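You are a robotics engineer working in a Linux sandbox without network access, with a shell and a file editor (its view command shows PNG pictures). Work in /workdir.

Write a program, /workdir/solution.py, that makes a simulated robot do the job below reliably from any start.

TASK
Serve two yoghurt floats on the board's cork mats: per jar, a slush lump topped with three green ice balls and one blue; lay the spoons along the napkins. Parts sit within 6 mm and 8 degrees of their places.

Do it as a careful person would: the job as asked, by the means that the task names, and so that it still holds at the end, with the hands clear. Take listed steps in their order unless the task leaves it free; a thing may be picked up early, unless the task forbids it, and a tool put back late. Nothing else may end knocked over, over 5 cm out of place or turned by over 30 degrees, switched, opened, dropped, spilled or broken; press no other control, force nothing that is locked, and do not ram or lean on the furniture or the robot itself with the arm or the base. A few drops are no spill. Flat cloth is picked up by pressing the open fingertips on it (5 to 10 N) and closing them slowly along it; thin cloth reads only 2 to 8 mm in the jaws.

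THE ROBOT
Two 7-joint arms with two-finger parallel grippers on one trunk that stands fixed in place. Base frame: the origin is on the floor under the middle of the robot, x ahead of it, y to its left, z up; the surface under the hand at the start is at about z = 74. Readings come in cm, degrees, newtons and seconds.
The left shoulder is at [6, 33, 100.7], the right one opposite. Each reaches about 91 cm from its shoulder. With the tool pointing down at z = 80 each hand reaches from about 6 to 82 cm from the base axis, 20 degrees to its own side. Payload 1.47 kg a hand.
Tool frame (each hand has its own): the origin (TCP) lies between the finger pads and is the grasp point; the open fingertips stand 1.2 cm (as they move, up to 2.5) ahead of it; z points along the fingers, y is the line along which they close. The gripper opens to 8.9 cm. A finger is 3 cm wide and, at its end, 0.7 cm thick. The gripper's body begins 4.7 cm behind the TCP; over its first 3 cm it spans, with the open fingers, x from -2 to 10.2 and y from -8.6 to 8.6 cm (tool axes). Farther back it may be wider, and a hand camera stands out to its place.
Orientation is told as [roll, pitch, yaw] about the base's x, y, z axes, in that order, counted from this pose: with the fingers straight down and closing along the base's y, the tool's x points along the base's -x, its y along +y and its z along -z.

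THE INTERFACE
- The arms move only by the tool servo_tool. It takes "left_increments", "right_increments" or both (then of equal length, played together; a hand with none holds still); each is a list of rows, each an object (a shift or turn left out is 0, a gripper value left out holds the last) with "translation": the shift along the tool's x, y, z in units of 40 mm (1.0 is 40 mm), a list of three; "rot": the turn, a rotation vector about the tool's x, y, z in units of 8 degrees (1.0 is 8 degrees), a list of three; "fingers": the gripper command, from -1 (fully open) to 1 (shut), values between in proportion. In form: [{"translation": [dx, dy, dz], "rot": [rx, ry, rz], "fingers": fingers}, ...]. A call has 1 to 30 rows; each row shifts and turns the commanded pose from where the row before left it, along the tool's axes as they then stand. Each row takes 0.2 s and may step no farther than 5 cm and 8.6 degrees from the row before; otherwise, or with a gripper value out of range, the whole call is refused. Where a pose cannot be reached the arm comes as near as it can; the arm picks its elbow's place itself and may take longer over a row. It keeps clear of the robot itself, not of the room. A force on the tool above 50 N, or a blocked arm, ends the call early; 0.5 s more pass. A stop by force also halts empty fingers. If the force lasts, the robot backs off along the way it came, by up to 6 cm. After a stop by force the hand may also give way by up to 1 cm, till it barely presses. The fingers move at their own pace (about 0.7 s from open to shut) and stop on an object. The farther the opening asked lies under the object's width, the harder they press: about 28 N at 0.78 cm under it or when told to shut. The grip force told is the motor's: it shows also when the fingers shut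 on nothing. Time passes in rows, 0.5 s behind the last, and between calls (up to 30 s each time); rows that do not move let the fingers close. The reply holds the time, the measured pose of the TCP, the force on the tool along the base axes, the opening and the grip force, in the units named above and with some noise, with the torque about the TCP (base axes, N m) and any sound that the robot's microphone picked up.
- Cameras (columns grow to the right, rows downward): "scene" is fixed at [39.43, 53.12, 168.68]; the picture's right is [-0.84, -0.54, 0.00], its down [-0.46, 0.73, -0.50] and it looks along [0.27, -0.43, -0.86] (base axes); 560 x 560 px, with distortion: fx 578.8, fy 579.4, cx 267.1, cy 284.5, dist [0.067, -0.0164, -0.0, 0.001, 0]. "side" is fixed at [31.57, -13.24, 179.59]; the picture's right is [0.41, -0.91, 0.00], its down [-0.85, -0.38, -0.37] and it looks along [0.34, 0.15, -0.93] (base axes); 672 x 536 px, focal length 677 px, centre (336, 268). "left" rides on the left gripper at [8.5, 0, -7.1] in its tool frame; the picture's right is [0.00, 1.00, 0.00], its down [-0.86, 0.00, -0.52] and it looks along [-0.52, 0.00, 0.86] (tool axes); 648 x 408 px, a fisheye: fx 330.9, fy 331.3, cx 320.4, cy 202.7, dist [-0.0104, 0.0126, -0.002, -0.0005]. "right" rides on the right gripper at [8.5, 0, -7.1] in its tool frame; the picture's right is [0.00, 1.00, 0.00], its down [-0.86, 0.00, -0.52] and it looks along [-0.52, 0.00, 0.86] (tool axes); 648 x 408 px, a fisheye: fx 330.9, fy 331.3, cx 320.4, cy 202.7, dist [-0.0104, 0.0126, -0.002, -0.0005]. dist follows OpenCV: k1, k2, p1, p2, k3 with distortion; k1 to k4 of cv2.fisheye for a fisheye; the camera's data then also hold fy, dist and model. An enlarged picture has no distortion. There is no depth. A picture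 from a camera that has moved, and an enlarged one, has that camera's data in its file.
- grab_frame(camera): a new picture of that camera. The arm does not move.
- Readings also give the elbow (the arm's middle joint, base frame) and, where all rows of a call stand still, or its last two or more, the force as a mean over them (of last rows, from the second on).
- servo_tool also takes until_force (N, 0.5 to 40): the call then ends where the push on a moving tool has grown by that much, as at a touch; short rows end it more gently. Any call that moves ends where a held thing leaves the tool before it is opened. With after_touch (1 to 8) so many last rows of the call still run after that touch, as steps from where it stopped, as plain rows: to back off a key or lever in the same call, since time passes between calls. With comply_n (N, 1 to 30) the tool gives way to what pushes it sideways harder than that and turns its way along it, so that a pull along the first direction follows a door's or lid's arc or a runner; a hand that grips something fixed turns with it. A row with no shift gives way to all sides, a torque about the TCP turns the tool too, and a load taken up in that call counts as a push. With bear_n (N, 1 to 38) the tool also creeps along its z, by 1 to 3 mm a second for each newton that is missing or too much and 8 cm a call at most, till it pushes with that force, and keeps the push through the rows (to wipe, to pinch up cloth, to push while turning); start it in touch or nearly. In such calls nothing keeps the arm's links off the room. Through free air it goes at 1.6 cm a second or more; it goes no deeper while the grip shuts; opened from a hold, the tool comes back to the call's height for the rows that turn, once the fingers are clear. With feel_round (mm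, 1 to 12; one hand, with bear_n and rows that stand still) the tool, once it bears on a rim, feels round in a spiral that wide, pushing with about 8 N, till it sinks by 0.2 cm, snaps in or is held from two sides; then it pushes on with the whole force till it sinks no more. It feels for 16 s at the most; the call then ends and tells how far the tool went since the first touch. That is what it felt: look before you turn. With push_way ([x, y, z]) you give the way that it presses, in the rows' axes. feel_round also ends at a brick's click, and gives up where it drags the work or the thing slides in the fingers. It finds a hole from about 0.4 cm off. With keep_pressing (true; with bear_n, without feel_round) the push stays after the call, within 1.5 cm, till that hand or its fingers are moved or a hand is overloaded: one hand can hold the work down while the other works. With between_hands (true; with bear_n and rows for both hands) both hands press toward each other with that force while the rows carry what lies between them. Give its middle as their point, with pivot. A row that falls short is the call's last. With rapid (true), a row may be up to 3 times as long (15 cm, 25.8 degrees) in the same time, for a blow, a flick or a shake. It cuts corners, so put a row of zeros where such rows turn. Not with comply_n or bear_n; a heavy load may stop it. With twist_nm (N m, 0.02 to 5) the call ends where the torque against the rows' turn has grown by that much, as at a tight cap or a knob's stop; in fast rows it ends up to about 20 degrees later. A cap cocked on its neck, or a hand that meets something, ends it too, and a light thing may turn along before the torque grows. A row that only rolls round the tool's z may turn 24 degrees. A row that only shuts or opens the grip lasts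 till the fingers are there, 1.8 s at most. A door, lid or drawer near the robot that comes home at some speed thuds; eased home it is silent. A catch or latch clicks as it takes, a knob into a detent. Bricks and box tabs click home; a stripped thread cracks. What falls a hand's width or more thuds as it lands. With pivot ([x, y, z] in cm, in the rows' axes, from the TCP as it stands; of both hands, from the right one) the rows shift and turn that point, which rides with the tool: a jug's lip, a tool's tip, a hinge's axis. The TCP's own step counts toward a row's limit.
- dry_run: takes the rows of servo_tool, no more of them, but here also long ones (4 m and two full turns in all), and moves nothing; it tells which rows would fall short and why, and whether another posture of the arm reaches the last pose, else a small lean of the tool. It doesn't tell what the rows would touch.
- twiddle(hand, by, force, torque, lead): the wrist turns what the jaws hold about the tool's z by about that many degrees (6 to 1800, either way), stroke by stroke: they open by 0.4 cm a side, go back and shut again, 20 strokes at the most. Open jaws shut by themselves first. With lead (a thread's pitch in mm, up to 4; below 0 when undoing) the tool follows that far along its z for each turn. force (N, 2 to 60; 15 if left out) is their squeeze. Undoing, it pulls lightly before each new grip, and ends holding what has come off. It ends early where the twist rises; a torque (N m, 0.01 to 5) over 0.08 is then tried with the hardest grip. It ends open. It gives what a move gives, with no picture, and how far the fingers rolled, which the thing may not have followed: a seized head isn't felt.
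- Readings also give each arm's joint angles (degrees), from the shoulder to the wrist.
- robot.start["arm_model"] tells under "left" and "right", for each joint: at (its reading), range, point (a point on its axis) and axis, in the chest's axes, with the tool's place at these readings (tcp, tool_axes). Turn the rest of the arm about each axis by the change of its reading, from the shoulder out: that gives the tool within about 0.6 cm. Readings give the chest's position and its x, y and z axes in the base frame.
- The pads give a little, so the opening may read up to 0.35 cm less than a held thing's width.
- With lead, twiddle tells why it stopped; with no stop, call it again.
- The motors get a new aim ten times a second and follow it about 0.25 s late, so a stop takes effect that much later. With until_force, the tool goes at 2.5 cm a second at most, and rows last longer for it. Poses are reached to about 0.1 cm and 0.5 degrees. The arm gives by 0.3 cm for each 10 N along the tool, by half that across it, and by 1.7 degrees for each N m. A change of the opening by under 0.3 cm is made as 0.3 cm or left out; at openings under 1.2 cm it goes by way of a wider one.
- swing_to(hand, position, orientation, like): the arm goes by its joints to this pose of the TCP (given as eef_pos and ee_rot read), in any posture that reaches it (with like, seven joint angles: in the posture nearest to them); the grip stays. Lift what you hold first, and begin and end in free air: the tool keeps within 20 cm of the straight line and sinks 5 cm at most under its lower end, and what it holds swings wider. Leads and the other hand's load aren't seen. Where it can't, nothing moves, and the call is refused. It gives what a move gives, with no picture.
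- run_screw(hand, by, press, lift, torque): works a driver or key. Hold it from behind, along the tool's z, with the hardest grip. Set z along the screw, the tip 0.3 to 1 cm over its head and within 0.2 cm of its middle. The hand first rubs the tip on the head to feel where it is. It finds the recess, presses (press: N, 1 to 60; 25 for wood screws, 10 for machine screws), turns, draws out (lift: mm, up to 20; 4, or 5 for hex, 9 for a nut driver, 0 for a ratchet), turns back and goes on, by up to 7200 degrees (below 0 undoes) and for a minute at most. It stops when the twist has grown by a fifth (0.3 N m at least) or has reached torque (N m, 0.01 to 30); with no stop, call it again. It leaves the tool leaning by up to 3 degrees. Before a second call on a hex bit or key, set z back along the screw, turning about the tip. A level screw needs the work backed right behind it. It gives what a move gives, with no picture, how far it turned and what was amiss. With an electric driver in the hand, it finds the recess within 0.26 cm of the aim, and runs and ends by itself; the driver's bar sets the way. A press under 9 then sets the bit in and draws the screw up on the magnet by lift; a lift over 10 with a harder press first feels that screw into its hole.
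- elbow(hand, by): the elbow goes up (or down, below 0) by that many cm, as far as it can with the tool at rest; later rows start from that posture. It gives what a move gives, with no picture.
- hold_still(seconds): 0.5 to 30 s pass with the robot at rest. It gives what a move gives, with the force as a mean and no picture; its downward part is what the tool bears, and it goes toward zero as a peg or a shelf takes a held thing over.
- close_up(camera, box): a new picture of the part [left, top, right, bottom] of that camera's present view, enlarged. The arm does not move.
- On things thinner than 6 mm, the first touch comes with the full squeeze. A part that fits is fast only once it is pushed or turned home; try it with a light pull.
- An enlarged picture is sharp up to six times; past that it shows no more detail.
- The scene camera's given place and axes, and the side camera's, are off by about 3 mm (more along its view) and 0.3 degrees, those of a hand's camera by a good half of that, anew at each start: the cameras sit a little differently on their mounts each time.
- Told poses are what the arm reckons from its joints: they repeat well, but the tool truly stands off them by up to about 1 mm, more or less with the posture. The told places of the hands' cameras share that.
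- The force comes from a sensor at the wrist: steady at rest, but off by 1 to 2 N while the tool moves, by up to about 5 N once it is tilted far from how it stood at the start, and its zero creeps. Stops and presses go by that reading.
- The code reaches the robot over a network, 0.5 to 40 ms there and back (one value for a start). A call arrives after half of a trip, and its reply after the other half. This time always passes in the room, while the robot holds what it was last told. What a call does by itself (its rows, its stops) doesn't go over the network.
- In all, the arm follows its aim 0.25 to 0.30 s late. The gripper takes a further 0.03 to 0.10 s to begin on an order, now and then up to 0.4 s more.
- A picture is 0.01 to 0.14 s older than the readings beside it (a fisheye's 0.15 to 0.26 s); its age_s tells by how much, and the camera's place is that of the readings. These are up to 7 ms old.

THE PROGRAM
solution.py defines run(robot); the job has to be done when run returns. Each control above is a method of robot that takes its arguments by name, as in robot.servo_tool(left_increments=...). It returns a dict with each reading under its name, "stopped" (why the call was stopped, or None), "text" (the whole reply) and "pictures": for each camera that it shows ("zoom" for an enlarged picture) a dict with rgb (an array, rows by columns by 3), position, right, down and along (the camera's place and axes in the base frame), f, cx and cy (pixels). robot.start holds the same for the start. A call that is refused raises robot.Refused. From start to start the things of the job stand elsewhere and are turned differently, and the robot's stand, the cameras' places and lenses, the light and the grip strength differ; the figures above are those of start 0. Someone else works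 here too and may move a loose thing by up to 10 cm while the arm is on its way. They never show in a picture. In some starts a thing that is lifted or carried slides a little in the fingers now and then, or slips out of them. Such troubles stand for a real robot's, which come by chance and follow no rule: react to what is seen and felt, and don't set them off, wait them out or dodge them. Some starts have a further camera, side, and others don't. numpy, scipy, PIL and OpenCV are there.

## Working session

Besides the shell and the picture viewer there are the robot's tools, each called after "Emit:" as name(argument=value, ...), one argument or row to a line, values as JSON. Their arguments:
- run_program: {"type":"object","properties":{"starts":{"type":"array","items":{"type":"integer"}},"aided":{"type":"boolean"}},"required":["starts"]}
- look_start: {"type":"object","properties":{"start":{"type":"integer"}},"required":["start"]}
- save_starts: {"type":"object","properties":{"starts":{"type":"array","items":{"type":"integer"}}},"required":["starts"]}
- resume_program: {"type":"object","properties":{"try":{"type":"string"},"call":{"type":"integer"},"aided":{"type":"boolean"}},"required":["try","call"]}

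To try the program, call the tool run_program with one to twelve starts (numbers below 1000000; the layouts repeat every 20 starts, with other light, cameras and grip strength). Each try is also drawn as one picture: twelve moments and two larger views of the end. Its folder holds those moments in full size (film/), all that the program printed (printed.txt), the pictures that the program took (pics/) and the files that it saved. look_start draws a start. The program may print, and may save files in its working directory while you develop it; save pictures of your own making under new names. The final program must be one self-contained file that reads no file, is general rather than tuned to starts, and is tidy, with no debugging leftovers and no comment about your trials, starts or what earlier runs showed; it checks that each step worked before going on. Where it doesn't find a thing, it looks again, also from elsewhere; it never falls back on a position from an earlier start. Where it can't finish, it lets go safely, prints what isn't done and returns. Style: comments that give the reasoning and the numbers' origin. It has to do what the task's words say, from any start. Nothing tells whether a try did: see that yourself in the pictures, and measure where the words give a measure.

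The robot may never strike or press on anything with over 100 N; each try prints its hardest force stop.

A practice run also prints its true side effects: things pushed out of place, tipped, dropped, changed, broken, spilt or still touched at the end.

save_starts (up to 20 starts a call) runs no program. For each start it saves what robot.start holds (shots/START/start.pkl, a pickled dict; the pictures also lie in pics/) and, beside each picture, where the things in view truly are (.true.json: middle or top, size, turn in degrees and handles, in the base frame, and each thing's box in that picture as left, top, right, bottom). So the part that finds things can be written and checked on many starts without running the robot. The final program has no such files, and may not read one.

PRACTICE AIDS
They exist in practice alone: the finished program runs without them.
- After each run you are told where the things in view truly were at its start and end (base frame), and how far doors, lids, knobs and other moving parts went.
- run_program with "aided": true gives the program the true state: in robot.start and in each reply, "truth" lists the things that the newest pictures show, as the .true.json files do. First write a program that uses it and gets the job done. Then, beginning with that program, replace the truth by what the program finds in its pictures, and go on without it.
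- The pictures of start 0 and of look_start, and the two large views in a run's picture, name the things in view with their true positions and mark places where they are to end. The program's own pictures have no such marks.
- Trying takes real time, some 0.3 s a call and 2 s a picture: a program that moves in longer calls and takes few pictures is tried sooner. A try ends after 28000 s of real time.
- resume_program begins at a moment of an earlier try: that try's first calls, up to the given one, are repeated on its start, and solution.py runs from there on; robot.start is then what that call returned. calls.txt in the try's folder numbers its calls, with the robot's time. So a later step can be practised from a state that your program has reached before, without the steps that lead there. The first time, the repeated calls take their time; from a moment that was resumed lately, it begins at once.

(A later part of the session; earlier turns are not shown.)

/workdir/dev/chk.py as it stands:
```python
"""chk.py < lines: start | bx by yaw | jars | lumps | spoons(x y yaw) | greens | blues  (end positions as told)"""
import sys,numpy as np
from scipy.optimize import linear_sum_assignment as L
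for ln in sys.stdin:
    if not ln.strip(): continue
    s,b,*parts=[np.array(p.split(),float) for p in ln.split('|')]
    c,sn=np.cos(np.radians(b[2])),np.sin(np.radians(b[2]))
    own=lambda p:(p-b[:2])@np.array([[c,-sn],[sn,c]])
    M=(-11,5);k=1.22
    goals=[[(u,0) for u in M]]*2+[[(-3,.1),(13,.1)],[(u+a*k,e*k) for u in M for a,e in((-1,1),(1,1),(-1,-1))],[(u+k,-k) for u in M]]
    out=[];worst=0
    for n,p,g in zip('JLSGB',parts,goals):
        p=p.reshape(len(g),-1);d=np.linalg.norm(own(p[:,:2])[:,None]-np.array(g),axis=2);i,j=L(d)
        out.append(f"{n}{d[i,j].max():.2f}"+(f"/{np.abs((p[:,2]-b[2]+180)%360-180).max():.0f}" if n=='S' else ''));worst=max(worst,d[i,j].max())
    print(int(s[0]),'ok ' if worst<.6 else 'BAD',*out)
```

Emit:
run_program(
  starts=[5200,5201,5202,5203,5204,5205,5206,5207,5208,5209],
)

```text
start 5200: the program ran to its end; ended at 1099 s after 676 calls; force stops 0; side effects: none; picture: runs/093_start5200/film.png
truly, at the start (base frame, cm): serving board middle [72.7, 3.4, 74.9], turned 95.0 degrees; glass jar middle [70.4, 42.9, 78.6], turned -114.0 degrees; slush lump middle [56.8, 40.8, 75.7], turned -79.0 degrees; float spoon middle [76.9, -18.7, 76.1], turned -97.0 degrees; green ice ball middle [54.2, 2.9, 75.2], turned 37.0 degrees; green ice ball middle [52.5, -37.8, 75.2], turned 174.0 degrees; green ice ball middle [57.3, -3.6, 75.2], turned 18.0 degrees; blue ice ball middle [52.1, -6.5, 75.2], turned -139.0 degrees; glass jar middle [55.8, 18.6, 78.6], turned -150.0 degrees; slush lump middle [58.3, 33.0, 75.7], turned -79.0 degrees; float spoon middle [76.2, -23.8, 76.1], turned -97.0 degrees; green ice ball middle [59.5, 7.4, 75.2], turned 148.0 degrees; green ice ball middle [59.8, -10.3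, 75.2], turned 175.0 degrees; green ice ball middle [66.6, -39.6, 75.2], turned -161.0 degrees; blue ice ball middle [40.4, -5.2, 75.2], turned -157.0 degrees; slush dish middle [57.6, 36.9, 74.4], turned -79.0 degrees
truly, at the end (base frame, cm): serving board middle [72.7, 3.4, 74.9], turned 95.0 degrees; glass jar middle [72.4, 8.3, 79.8], turned -144.0 degrees; slush lump middle [72.3, 8.4, 79.9], turned -118.0 degrees; float spoon middle [71.4, 16.3, 76.2], turned 95.0 degrees; green ice ball middle [71.0, 6.8, 82.4], turned 53.0 degrees; green ice ball middle [72.1, -6.6, 82.4], turned -175.0 degrees; green ice ball middle [72.5, -9.3, 82.4], turned -4.0 degrees; blue ice ball middle [74.6, -6.5, 82.4], turned -154.0 degrees; glass jar middle [73.7, -7.7, 79.8], turned -179.0 degrees; slush lump middle [73.7, -7.7, 79.9], turned -90.0 degrees; float spoon middle [72.7, 0.4, 76.2], turned 95.0 degrees; green ice ball middle [70.8, 9.3, 82.4], turned 162.0 degrees; green ice ball middle [73.8, 7.1, 82.4], turned -153.0 degrees; green ice ball middle [75.1, -9.1, 82.4], turned -154.0 degrees; blue ice ball middle [73.5, 9.6, 82.4], turned -130.0 degrees; slush dish middle [57.6, 36.9, 74.4], turned -79.0 degrees
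Both floats are served.

start 5201: the program ran to its end; ended at 897 s after 619 calls; force stops 0; side effects: none; picture: runs/093_start5201/film.png
truly, at the start (base frame, cm): serving board middle [55.6, 6.2, 74.9], turned -85.0 degrees; glass jar middle [70.2, 34.4, 78.6], turned 3.0 degrees; slush lump middle [52.7, 38.7, 75.7], turned -94.0 degrees; float spoon middle [80.7, -15.7, 76.1], turned -92.0 degrees; green ice ball middle [64.8, -33.3, 75.2], turned -31.0 degrees; green ice ball middle [71.1, -4.5, 75.2], turned -13.0 degrees; green ice ball middle [67.4, -25.3, 75.2], turned 138.0 degrees; blue ice ball middle [42.5, -10.8, 75.2], turned 172.0 degrees; glass jar middle [72.3, 20.5, 78.6], turned 60.0 degrees; slush lump middle [52.1, 30.7, 75.7], turned -94.0 degrees; float spoon middle [80.5, -20.9, 76.1], turned -92.0 degrees; green ice ball middle [70.4, 4.5, 75.2], turned -37.0 degrees; green ice ball middle [69.7, -11.7, 75.2], turned 26.0 degrees; green ice ball middle [70.1, -16.8, 75.2], turned -82.0 degrees; blue ice ball middle [77.5, -35.0, 75.2], turned -4.0 degrees; slush dish middle [52.4, 34.7, 74.4], turned -94.0 degrees
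truly, at the end (base frame, cm): serving board middle [55.6, 6.2, 74.9], turned -85.0 degrees; glass jar middle [54.5, 17.1, 79.8], turned -13.0 degrees; slush lump middle [54.7, 17.3, 79.9], turned -134.0 degrees; float spoon middle [56.9, -6.7, 76.2], turned -85.0 degrees; green ice ball middle [55.6, 18.5, 82.4], turned 13.0 degrees; green ice ball middle [54.7, 2.6, 82.4], turned -14.0 degrees; green ice ball middle [55.9, 16.0, 82.4], turned -172.0 degrees; blue ice ball middle [53.5, 15.9, 82.4], turned -158.0 degrees; glass jar middle [56.1, 1.3, 79.8], turned 46.0 degrees; slush lump middle [56.3, 1.4, 79.9], turned -125.0 degrees; float spoon middle [55.4, 9.2, 76.2], turned -85.0 degrees; green ice ball middle [53.1, 18.5, 82.4], turned -23.0 degrees; green ice ball middle [57.2, 2.6, 82.4], turned -4.0 degrees; green ice ball middle [57.7, 0.1, 82.4], turned -72.0 degrees; blue ice ball middle [54.9, 0.1, 82.4], turned 26.0 degrees; slush dish middle [52.4, 34.7, 74.4], turned -94.0 degrees
Both floats are served.

start 5202: the program ran to its end; ended at 1008 s after 665 calls; force stops 0; side effects: none; picture: runs/093_start5202/film.png
truly, at the start (base frame, cm): serving board middle [65.3, 1.7, 74.9], turned -178.0 degrees; glass jar middle [61.3, 22.7, 78.6], turned -52.0 degrees; slush lump middle [37.6, 32.0, 75.7], turned -77.0 degrees; float spoon middle [75.5, -23.3, 76.1], turned -91.0 degrees; green ice ball middle [77.5, -10.4, 75.2], turned 55.0 degrees; green ice ball middle [69.7, -9.8, 75.2], turned 2.0 degrees; green ice ball middle [45.1, -33.2, 75.2], turned 90.0 degrees; blue ice ball middle [44.3, -4.3, 75.2], turned 120.0 degrees; glass jar middle [74.4, 24.4, 78.6], turned -44.0 degrees; slush lump middle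 [39.4, 24.3, 75.7], turned -77.0 degrees; float spoon middle [75.3, -28.5, 76.1], turned -91.0 degrees; green ice ball middle [46.1, -8.8, 75.2], turned -169.0 degrees; green ice ball middle [39.4, 10.9, 75.2], turned 152.0 degrees; green ice ball middle [41.2, -19.3, 75.2], turned -64.0 degrees; blue ice ball middle [62.8, -11.1, 75.2], turned 61.0 degrees; ice ball mould middle [55.5, -24.0, 74.4], turned -90.0 degrees
truly, at the end (base frame, cm): serving board middle [65.3, 1.7, 74.9], turned -178.0 degrees; glass jar middle [76.3, 2.1, 79.8], turned -66.0 degrees; slush lump middle [60.3, 1.8, 79.9], turned -98.0 degrees; float spoon middle [68.4, 1.8, 76.2], turned -178.0 degrees; green ice ball middle [61.6, 3.0, 82.4], turned 77.0 degrees; green ice ball middle [59.1, 0.4, 82.4], turned 3.0 degrees; green ice ball middle [61.7, 0.3, 82.4], turned 121.0 degrees; blue ice ball middle [75.0, 3.4, 82.4], turned 128.0 degrees; glass jar middle [60.3, 1.7, 79.8], turned -75.0 degrees; slush lump middle [76.3, 2.0, 79.9], turned -44.0 degrees; float spoon middle [52.2, 1.3, 76.2], turned -178.0 degrees; green ice ball middle [77.5, 3.4, 82.4], turned -151.0 degrees; green ice ball middle [77.9, 0.8, 82.4], turned 155.0 degrees; green ice ball middle [75.1, 0.7, 82.4], turned -44.0 degrees; blue ice ball middle [59.2, 2.9, 82.4], turned 76.0 degrees; slush dish middle [38.5, 28.1, 74.4], turned -77.0 degrees
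Both floats are served.

start 5203: the program ran to its end; ended at 985 s after 658 calls; force stops 0; side effects: none; picture: runs/093_start5203/film.png
truly, at the start (base frame, cm): serving board middle [59.8, 4.4, 74.9], turned -92.0 degrees; glass jar middle [60.1, 30.2, 78.6], turned -101.0 degrees; slush lump middle [43.6, 30.7, 75.7], turned -95.0 degrees; float spoon middle [73.1, -20.2, 76.1], turned -104.0 degrees; green ice ball middle [41.2, -13.8, 75.2], turned -170.0 degrees; green ice ball middle [34.8, -18.7, 75.2], turned -136.0 degrees; green ice ball middle [83.4, -5.8, 75.2], turned 91.0 degrees; blue ice ball middle [40.3, -36.3, 75.2], turned 58.0 degrees; glass jar middle [76.8, 26.4, 78.6], turned -22.0 degrees; slush lump middle [42.9, 22.7, 75.7], turned -95.0 degrees; float spoon middle [71.8, -25.2, 76.1], turned -104.0 degrees; green ice ball middle [70.5, -4.4, 75.2], turned -51.0 degrees; green ice ball middle [42.2, 7.1, 75.2], turned 115.0 degrees; green ice ball middle [73.2, 14.6, 75.2], turned -105.0 degrees; blue ice ball middle [75.6, -7.7, 75.2], turned -71.0 degrees; slush dish middle [43.2, 26.7, 74.4], turned -95.0 degrees
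truly, at the end (base frame, cm): serving board middle [59.8, 4.4, 74.9], turned -92.0 degrees; glass jar middle [60.2, 15.5, 79.8], turned -116.0 degrees; slush lump middle [59.7, -0.5, 79.9], turned -130.0 degrees; float spoon middle [59.6, -8.5, 76.2], turned -94.0 degrees; green ice ball middle [59.0, 16.7, 82.4], turned -121.0 degrees; green ice ball middle [61.6, 16.8, 82.4], turned -88.0 degrees; green ice ball middle [58.4, 0.9, 82.4], turned 113.0 degrees; blue ice ball middle [58.9, 14.3, 82.4], turned 103.0 degrees; glass jar middle [59.7, -0.5, 79.8], turned -52.0 degrees; slush lump middle [60.1, 15.7, 79.9], turned -69.0 degrees; float spoon middle [60.1, 7.5, 76.2], turned -91.0 degrees; green ice ball middle [61.1, -1.8, 82.4], turned -15.0 degrees; green ice ball middle [61.4, 14.3, 82.4], turned 124.0 degrees; green ice ball middle [61.1, 0.8, 82.4], turned -121.0 degrees; blue ice ball middle [58.6, -1.5, 82.4], turned -56.0 degrees; slush dish middle [43.2, 26.7, 74.4], turned -95.0 degrees
Both floats are served.

start 5204: the program ran to its end; ended at 1031 s after 688 calls; force stops 0; side effects: none; picture: runs/093_start5204/film.png
truly, at the start (base frame, cm): serving board middle [62.7, -0.4, 74.9], turned -3.0 degrees; glass jar middle [83.6, 37.1, 78.6], turned -130.0 degrees; slush lump middle [66.5, 35.9, 75.7], turned -98.0 degrees; float spoon middle [75.3, -20.5, 76.1], turned -87.0 degrees; green ice ball middle [54.3, -11.9, 75.2], turned 166.0 degrees; green ice ball middle [78.0, -11.7, 75.2], turned 133.0 degrees; green ice ball middle [55.8, -41.9, 75.2], turned 132.0 degrees; blue ice ball middle [47.7, -31.1, 75.2], turned 34.0 degrees; glass jar middle [78.9, 17.9, 78.6], turned -110.0 degrees; slush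 lump middle [65.4, 28.0, 75.7], turned -98.0 degrees; float spoon middle [75.6, -25.7, 76.1], turned -87.0 degrees; green ice ball middle [43.6, -22.3, 75.2], turned -130.0 degrees; green ice ball middle [40.4, -11.9, 75.2], turned -21.0 degrees; green ice ball middle [83.5, -33.4, 75.2], turned -52.0 degrees; blue ice ball middle [49.3, -25.2, 75.2], turned 14.0 degrees; ice ball mould middle [60.5, -24.0, 74.4], turned -90.0 degrees
truly, at the end (base frame, cm): serving board middle [62.7, -0.4, 74.9], turned -3.0 degrees; glass jar middle [67.7, -0.7, 79.8], turned -137.0 degrees; slush lump middle [51.7, 0.3, 79.9], turned -153.0 degrees; float spoon middle [75.6, -0.8, 76.2], turned -3.0 degrees; green ice ball middle [50.4, 1.5, 82.4], turned -176.0 degrees; green ice ball middle [66.3, -1.9, 82.4], turned 90.0 degrees; green ice ball middle [66.3, 0.8, 82.4], turned -180.0 degrees; blue ice ball middle [53.0, -0.9, 82.4], turned 64.0 degrees; glass jar middle [51.8, 0.2, 79.8], turned -125.0 degrees; slush lump middle [67.6, -0.6, 79.9], turned -129.0 degrees; float spoon middle [59.6, -0.1, 76.2], turned -3.0 degrees; green ice ball middle [53.0, 1.6, 82.4], turned -99.0 degrees; green ice ball middle [50.5, -0.9, 82.4], turned -11.0 degrees; green ice ball middle [68.9, 0.8, 82.4], turned -26.0 degrees; blue ice ball middle [68.7, -1.8, 82.4], turned 29.0 degrees
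Looking again: the jar is not in the fingers.
Both floats are served.

start 5205: the program ran to its end; ended at 1056 s after 696 calls; force stops 0; side effects: none; picture: runs/093_start5205/film.png
truly, at the start (base frame, cm): serving board middle [58.0, 5.0, 74.9], turned -90.0 degrees; glass jar middle [76.2, 30.7, 78.6], turned 118.0 degrees; slush lump middle [51.0, 37.1, 75.7], turned -96.0 degrees; float spoon middle [73.9, -23.3, 76.1], turned -95.0 degrees; green ice ball middle [70.8, 2.6, 75.2], turned 158.0 degrees; green ice ball middle [78.9, -33.7, 75.2], turned 3.0 degrees; green ice ball middle [45.5, -1.5, 75.2], turned -21.0 degrees; blue ice ball middle [58.3, -38.3, 75.2], turned -29.0 degrees; glass jar middle [45.3, 9.3, 78.6], turned -179.0 degrees; slush lump middle [50.3, 29.2, 75.7], turned -96.0 degrees; float spoon middle [73.5, -28.4, 76.1], turned -95.0 degrees; green ice ball middle [42.6, -30.6, 75.2], turned -173.0 degrees; green ice ball middle [36.1, -21.4, 75.2], turned 99.0 degrees; green ice ball middle [42.1, -11.4, 75.2], turned -114.0 degrees; blue ice ball middle [35.7, -27.1, 75.2], turned -95.0 degrees; slush dish middle [50.7, 33.1, 74.4], turned -96.0 degrees
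truly, at the end (base frame, cm): serving board middle [58.0, 5.0, 74.9], turned -90.0 degrees; glass jar middle [58.1, 0.0, 79.8], turned 88.0 degrees; slush lump middle [58.0, 16.2, 79.9], turned -132.0 degrees; float spoon middle [58.2, 7.9, 76.2], turned -90.0 degrees; green ice ball middle [59.5, -1.2, 82.4], turned 153.0 degrees; green ice ball middle [56.8, 1.2, 82.4], turned 103.0 degrees; green ice ball middle [59.5, 14.9, 82.4], turned 23.0 degrees; blue ice ball middle [56.8, -1.1, 82.4], turned 1.0 degrees; glass jar middle [58.1, 16.0, 79.8], turned -164.0 degrees; slush lump middle [58.0, 0.0, 79.9], turned -121.0 degrees; float spoon middle [58.2, -8.0, 76.2], turned -90.0 degrees; green ice ball middle [59.4, 1.5, 82.4], turned -144.0 degrees; green ice ball middle [59.4, 17.3, 82.4], turned 145.0 degrees; green ice ball middle [57.0, 17.5, 82.4], turned -77.0 degrees; blue ice ball middle [57.0, 14.9, 82.4], turned -49.0 degrees; slush dish middle [50.7, 33.1, 74.4], turned -96.0 degrees
Both floats are served.

start 5206: the program ran to its end; ended at 1004 s after 664 calls; force stops 0; side effects: none; picture: runs/093_start5206/film.png
truly, at the start (base frame, cm): serving board middle [43.5, 2.9, 74.9], turned 10.0 degrees; glass jar middle [57.3, 42.0, 78.6], turned -148.0 degrees; slush lump middle [58.8, 28.7, 75.7], turned -54.0 degrees; float spoon middle [70.8, -23.1, 76.1], turned -81.0 degrees; green ice ball middle [66.9, -8.2, 75.2], turned -153.0 degrees; green ice ball middle [51.1, -11.8, 75.2], turned 31.0 degrees; green ice ball middle [33.7, -27.9, 75.2], turned -101.0 degrees; blue ice ball middle [48.9, -42.2, 75.2], turned 130.0 degrees; glass jar middle [75.9, 15.7, 78.6], turned 85.0 degrees; slush lump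 middle [63.5, 22.2, 75.7], turned -54.0 degrees; float spoon middle [71.7, -28.2, 76.1], turned -81.0 degrees; green ice ball middle [44.5, -21.5, 75.2], turned -67.0 degrees; green ice ball middle [51.4, -31.1, 75.7], turned -2.0 degrees; green ice ball middle [73.7, -14.5, 75.2], turned -89.0 degrees; blue ice ball middle [61.1, -46.7, 75.2], turned -144.0 degrees; ice ball mould middle [53.7, -28.8, 74.4], turned -86.0 degrees
truly, at the end (base frame, cm): serving board middle [43.5, 2.9, 74.9], turned 10.0 degrees; glass jar middle [32.7, 0.8, 79.8], turned 152.0 degrees; slush lump middle [48.4, 3.7, 79.9], turned -89.0 degrees; float spoon middle [56.3, 5.3, 76.2], turned 10.0 degrees; green ice ball middle [31.7, -0.6, 82.4], turned -119.0 degrees; green ice ball middle [31.0, 1.9, 82.4], turned 31.0 degrees; green ice ball middle [33.7, 2.3, 82.4], turned -85.0 degrees; blue ice ball middle [49.6, 2.7, 82.4], turned 175.0 degrees; glass jar middle [48.4, 3.7, 79.8], turned 71.0 degrees; slush lump middle [32.6, 1.0, 79.9], turned -93.0 degrees; float spoon middle [40.7, 2.4, 76.2], turned 10.0 degrees; green ice ball middle [46.7, 4.8, 82.4], turned -36.0 degrees; green ice ball middle [47.2, 2.3, 82.4], turned 46.0 degrees; green ice ball middle [49.2, 5.3, 82.4], turned -54.0 degrees; blue ice ball middle [34.1, -0.1, 82.4], turned -84.0 degrees; ice ball mould middle [53.7, -28.8, 74.4], turned -86.0 degrees
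Both floats are served.

start 5207: the program ran to its end; ended at 1009 s after 680 calls; force stops 0; side effects: none; picture: runs/093_start5207/film.png
truly, at the start (base frame, cm): serving board middle [58.0, 10.0, 74.9], turned -90.0 degrees; glass jar middle [75.1, 45.6, 78.6], turned 17.0 degrees; slush lump middle [52.0, 44.0, 75.7], turned -80.0 degrees; float spoon middle [73.7, -20.1, 76.1], turned -98.0 degrees; green ice ball middle [47.2, -3.9, 75.2], turned -84.0 degrees; green ice ball middle [47.2, 19.7, 75.2], turned 46.0 degrees; green ice ball middle [42.7, -33.6, 75.2], turned -124.0 degrees; blue ice ball middle [44.6, -11.0, 75.2], turned -85.0 degrees; glass jar middle [72.2, 11.3, 78.6], turned -56.0 degrees; slush lump middle [53.4, 36.1, 75.7], turned -80.0 degrees; float spoon middle [73.0, -25.2, 76.1], turned -98.0 degrees; green ice ball middle [76.0, 2.3, 75.2], turned -157.0 degrees; green ice ball middle [44.6, -28.4, 75.2], turned 172.0 degrees; green ice ball middle [63.9, -34.3, 75.2], turned -8.0 degrees; blue ice ball middle [70.5, -1.0, 75.2], turned 173.0 degrees; ice ball mould middle [55.5, -19.0, 74.4], turned -90.0 degrees
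truly, at the end (base frame, cm): serving board middle [58.0, 10.0, 74.9], turned -90.0 degrees; glass jar middle [58.0, 5.0, 79.8], turned -29.0 degrees; slush lump middle [58.1, 20.9, 79.9], turned -134.0 degrees; float spoon middle [58.2, 13.0, 76.2], turned -90.0 degrees; green ice ball middle [59.3, 22.1, 82.4], turned -69.0 degrees; green ice ball middle [59.3, 19.6, 82.4], turned 38.0 degrees; green ice ball middle [59.3, 3.7, 82.4], turned -95.0 degrees; blue ice ball middle [56.9, 19.7, 82.4], turned -55.0 degrees; glass jar middle [58.0, 20.9, 79.8], turned -56.0 degrees; slush lump middle [58.0, 5.1, 79.9], turned -124.0 degrees; float spoon middle [58.2, -3.0, 76.2], turned -90.0 degrees; green ice ball middle [56.8, 6.3, 82.4], turned -150.0 degrees; green ice ball middle [59.2, 6.2, 82.4], turned 173.0 degrees; green ice ball middle [56.8, 22.1, 82.4], turned 42.0 degrees; blue ice ball middle [56.9, 3.9, 82.4], turned 174.0 degrees; slush dish middle [52.7, 40.0, 74.4], turned -80.0 degrees
Both floats are served.

start 5208: the program ran to its end; ended at 1003 s after 661 calls; force stops 0; side effects: none; picture: runs/093_start5208/film.png
truly, at the start (base frame, cm): serving board middle [58.0, -5.0, 74.9], turned -90.0 degrees; glass jar middle [69.2, 38.9, 78.6], turned -95.0 degrees; slush lump middle [55.0, 31.1, 75.7], turned -117.0 degrees; float spoon middle [70.1, -30.6, 76.1], turned -86.0 degrees; green ice ball middle [72.7, -43.7, 75.2], turned 72.0 degrees; green ice ball middle [34.9, -34.6, 75.2], turned -172.0 degrees; green ice ball middle [37.7, -3.8, 75.2], turned 130.0 degrees; blue ice ball middle [77.3, -8.9, 75.2], turned 167.0 degrees; glass jar middle [72.9, 11.5, 78.6], turned 125.0 degrees; slush lump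 middle [51.4, 23.9, 75.7], turned -117.0 degrees; float spoon middle [70.5, -35.7, 76.1], turned -86.0 degrees; green ice ball middle [45.3, -9.9, 75.2], turned -115.0 degrees; green ice ball middle [42.5, -34.1, 75.2], turned 149.0 degrees; green ice ball middle [43.9, -26.4, 75.2], turned 55.0 degrees; blue ice ball middle [73.2, -15.2, 75.2], turned 142.0 degrees; ice ball mould middle [55.5, -34.0, 74.4], turned -90.0 degrees
truly, at the end (base frame, cm): serving board middle [58.0, -5.0, 74.9], turned -90.0 degrees; glass jar middle [57.9, 5.9, 79.8], turned -125.0 degrees; slush lump middle [57.7, 6.0, 79.9], turned -164.0 degrees; float spoon middle [58.2, -17.9, 76.2], turned -90.0 degrees; green ice ball middle [59.4, -11.3, 82.4], turned 100.0 degrees; green ice ball middle [56.7, -8.9, 82.4], turned -149.0 degrees; green ice ball middle [59.2, 4.7, 82.4], turned 140.0 degrees; blue ice ball middle [56.6, -11.3, 82.4], turned -177.0 degrees; glass jar middle [57.9, -10.1, 79.8], turned 95.0 degrees; slush lump middle [57.9, -10.0, 79.9], turned -143.0 degrees; float spoon middle [58.4, -2.0, 76.2], turned -90.0 degrees; green ice ball middle [59.3, 7.3, 82.4], turned -101.0 degrees; green ice ball middle [56.6, 7.2, 82.4], turned -167.0 degrees; green ice ball middle [59.1, -8.8, 82.4], turned 67.0 degrees; blue ice ball middle [56.6, 4.6, 82.4], turned 157.0 degrees; ice ball mould middle [55.5, -34.0, 74.4], turned -90.0 degrees
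Both floats are served.

start 5209: the program ran to its end; ended at 972 s after 657 calls; force stops 0; side effects: none; picture: runs/093_start5209/film.png
truly, at the start (base frame, cm): serving board middle [61.5, -1.6, 74.9], turned -97.0 degrees; glass jar middle [82.7, 17.2, 78.6], turned 86.0 degrees; slush lump middle [56.2, 30.4, 75.7], turned -125.0 degrees; float spoon middle [71.4, -26.4, 76.1], turned -87.0 degrees; green ice ball middle [39.4, -9.7, 75.2], turned -155.0 degrees; green ice ball middle [50.0, -44.8, 75.2], turned -50.0 degrees; green ice ball middle [31.0, -21.4, 75.2], turned 159.0 degrees; blue ice ball middle [49.7, 7.0, 75.2], turned -97.0 degrees; glass jar middle [84.1, 31.7, 78.6], turned 138.0 degrees; slush lump middle [51.7, 23.9, 75.7], turned -125.0 degrees; float spoon middle [71.6, -31.6, 76.1], turned -87.0 degrees; green ice ball middle [44.7, -18.5, 75.2], turned -91.0 degrees; green ice ball middle [76.0, -19.0, 75.2], turned 168.0 degrees; green ice ball middle [59.7, -43.2, 75.2], turned -35.0 degrees; blue ice ball middle [45.7, -34.8, 75.2], turned -89.0 degrees; ice ball mould middle [55.5, -29.0, 74.4], turned -90.0 degrees
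truly, at the end (base frame, cm): serving board middle [61.5, -1.6, 74.9], turned -97.0 degrees; glass jar middle [60.9, -6.6, 79.8], turned 69.0 degrees; slush lump middle [62.8, 9.2, 79.9], turned -143.0 degrees; float spoon middle [62.0, 1.5, 76.2], turned -96.0 degrees; green ice ball middle [61.7, 10.9, 82.4], turned -133.0 degrees; green ice ball middle [62.2, -5.5, 82.4], turned -6.0 degrees; green ice ball middle [64.0, 10.4, 82.4], turned -165.0 degrees; blue ice ball middle [61.6, 8.4, 82.4], turned -97.0 degrees; glass jar middle [62.8, 9.3, 79.8], turned 108.0 degrees; slush lump middle [60.9, -6.4, 79.9], turned -132.0 degrees; float spoon middle [60.2, -14.5, 76.2], turned -97.0 degrees; green ice ball middle [64.1, 7.9, 82.4], turned -77.0 degrees; green ice ball middle [59.8, -5.0, 82.4], turned -180.0 degrees; green ice ball middle [62.0, -7.9, 82.4], turned 7.0 degrees; blue ice ball middle [59.7, -7.7, 82.4], turned -59.0 degrees; ice ball mould middle [55.5, -29.0, 74.4], turned -90.0 degrees
Both floats are served.
```

```bash
cd /workdir; python3 dev/chk.py <<'EOF'
5200|72.7 3.4 95|72.4 8.3 73.7 -7.7|72.3 8.4 73.7 -7.7|71.4 16.3 95 72.7 0.4 95|71.0 6.8 72.1 -6.6 72.5 -9.3 70.8 9.3 73.8 7.1 75.1 -9.1|74.6 -6.5 73.5 9.6
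5201|55.6 6.2 -85|54.5 17.1 56.1 1.3|54.7 17.3 56.3 1.4|56.9 -6.7 -85 55.4 9.2 -85|55.6 18.5 54.7 2.6 55.9 16.0 53.1 18.5 57.2 2.6 57.7 0.1|53.5 15.9 54.9 0.1
5202|65.3 1.7 -178|76.3 2.1 60.3 1.7|60.3 1.8 76.3 2.0|68.4 1.8 -178 52.2 1.3 -178|61.6 3.0 59.1 0.4 61.7 0.3 77.5 3.4 77.9 0.8 75.1 0.7|75.0 3.4 59.2 2.9
5203|59.8 4.4 -92|60.2 15.5 59.7 -0.5|59.7 -0.5 60.1 15.7|59.6 -8.5 -94 60.1 7.5 -91|59.0 16.7 61.6 16.8 58.4 0.9 61.1 -1.8 61.4 14.3 61.1 0.8|58.9 14.3 58.6 -1.5
5204|62.7 -0.4 -3|67.7 -0.7 51.8 0.2|51.7 0.3 67.6 -0.6|75.6 -0.8 -3 59.6 -0.1 -3|50.4 1.5 66.3 -1.9 66.3 0.8 53.0 1.6 50.5 -0.9 68.9 0.8|53.0 -0.9 68.7 -1.8
5205|58.0 5.0 -90|58.1 0.0 58.1 16.0|58.0 16.2 58.0 0.0|58.2 7.9 -90 58.2 -8.0 -90|59.5 -1.2 56.8 1.2 59.5 14.9 59.4 1.5 59.4 17.3 57.0 17.5|56.8 -1.1 57.0 14.9
5206|43.5 2.9 10|32.7 0.8 48.4 3.7|48.4 3.7 32.6 1.0|56.3 5.3 10 40.7 2.4 10|31.7 -0.6 31.0 1.9 33.7 2.3 46.7 4.8 47.2 2.3 49.2 5.3|49.6 2.7 34.1 -0.1
5207|58.0 10.0 -90|58.0 5.0 58.0 20.9|58.1 20.9 58.0 5.1|58.2 13.0 -90 58.2 -3.0 -90|59.3 22.1 59.3 19.6 59.3 3.7 56.8 6.3 59.2 6.2 56.8 22.1|56.9 19.7 56.9 3.9
5208|58.0 -5.0 -90|57.9 5.9 57.9 -10.1|57.7 6.0 57.9 -10.0|58.2 -17.9 -90 58.4 -2.0 -90|59.4 -11.3 56.7 -8.9 59.2 4.7 59.3 7.3 56.6 7.2 59.1 -8.8|56.6 -11.3 56.6 4.6
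5209|61.5 -1.6 -97|60.9 -6.6 62.8 9.3|62.8 9.2 60.9 -6.4|62.0 1.5 -96 60.2 -14.5 -97|61.7 10.9 62.2 -5.5 64.0 10.4 64.1 7.9 59.8 -5.0 62.0 -7.9|61.6 8.4 59.7 -7.7
EOF
cd dev; python3 lumpsheet.py <<'EOF'
093_start5200 72.3 8.4 73.7 -7.7
093_start5201 54.7 17.3 56.3 1.4
093_start5202 60.3 1.8 76.3 2.0
093_start5203 59.7 -0.5 60.1 15.7
093_start5204 51.7 0.3 67.6 -0.6
093_start5205 58.0 16.2 58.0 0.0
093_start5206 48.4 3.7 32.6 1.0
093_start5207 58.1 20.9 58.0 5.1
093_start5208 57.7 6.0 57.9 -10.0
093_start5209 62.8 9.2 60.9 -6.4
EOF
```

```text
5200 ok  J0.16 L0.15 S0.16/0 G0.45 B0.31
5201 ok  J0.15 L0.32 S0.08/0 G0.34 B0.20
5202 ok  J0.17 L0.27 S0.19/0 G0.36 B0.25
5203 ok  J0.12 L0.32 S0.18/2 G0.31 B0.36
5204 ok  J0.09 L0.13 S0.20/0 G0.32 B0.24
5205 ok  J0.10 L0.20 S0.14/0 G0.36 B0.25
5206 ok  J0.19 L0.07 S0.19/0 G0.31 B0.25
5207 ok  J0.10 L0.14 S0.10/0 G0.20 B0.17
5208 ok  J0.14 L0.30 S0.30/0 G0.20 B0.25
5209 ok  J0.04 L0.16 S0.19/1 G0.24 B0.19
```

View /tmp/a.png

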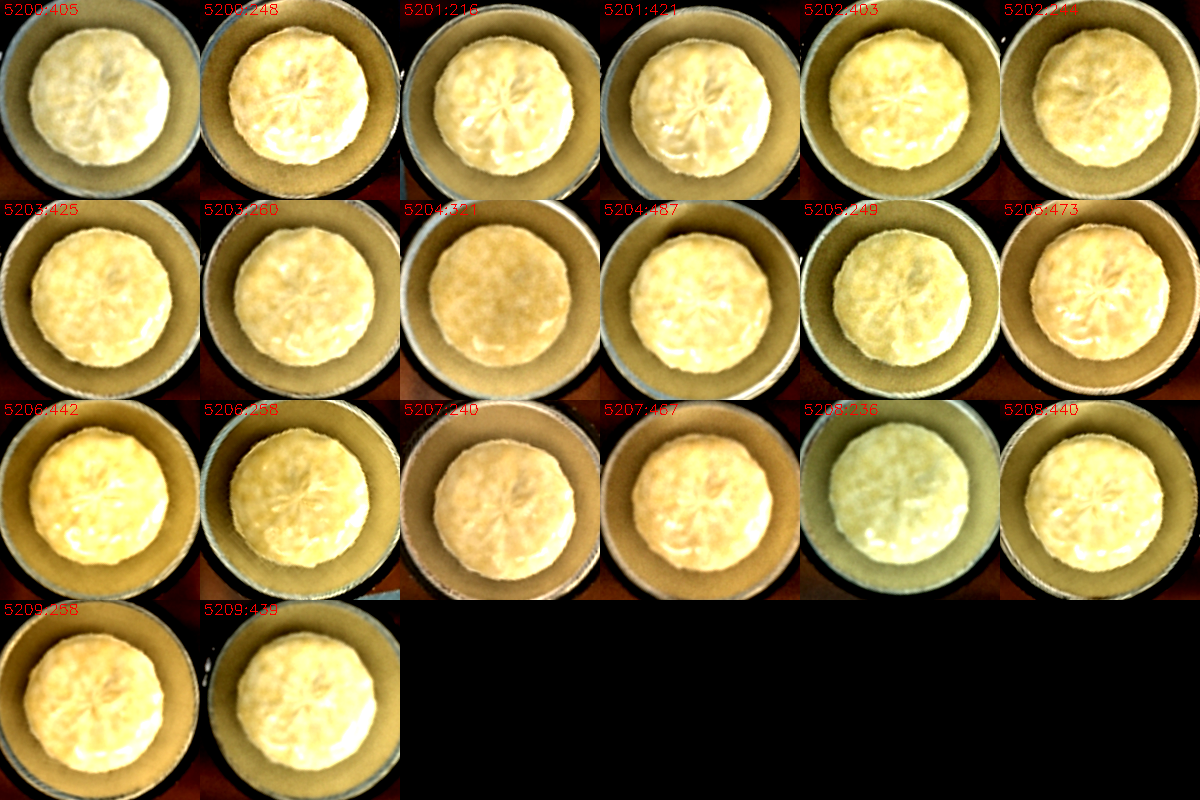

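View /workdir/runs/093_start5204/film.png

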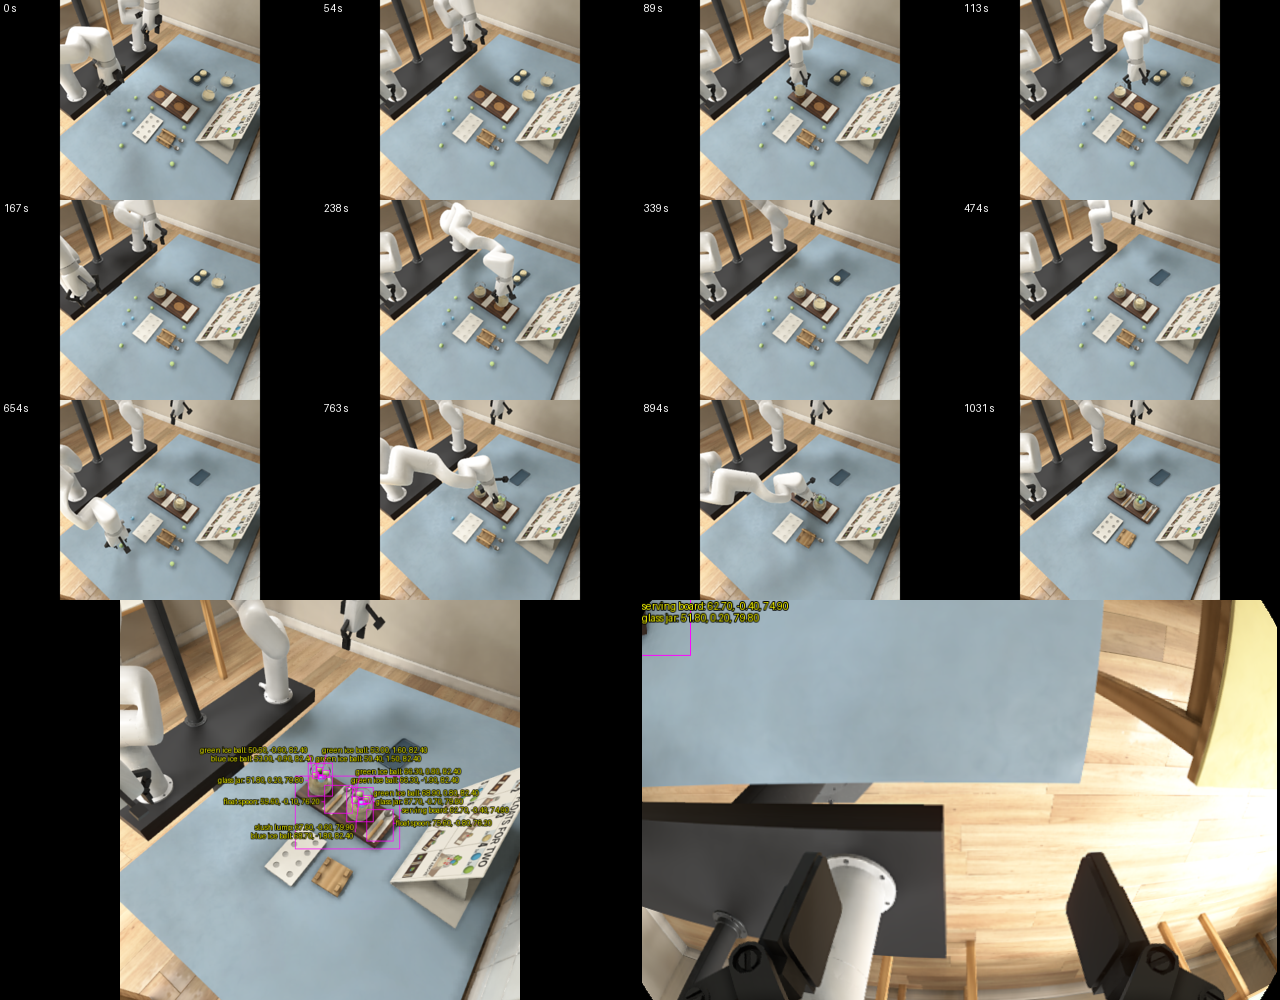

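```bash
cd /workdir; cmp solution.py dev/solution_092.py && echo same; wc -l solution.py; ls | head -50
```

```text
same
2222 solution.py
build.sh
dev
m.png
m2.png
m_scene0.png
m_scene1.png
mont.py
notes.txt
pics
rect1.py
runs
shots
solution.py
src
src_016
src_026
src_037
src_044
src_049
src_060
src_070
src_078
src_084
src_090
src_092
start0
t1.py
```

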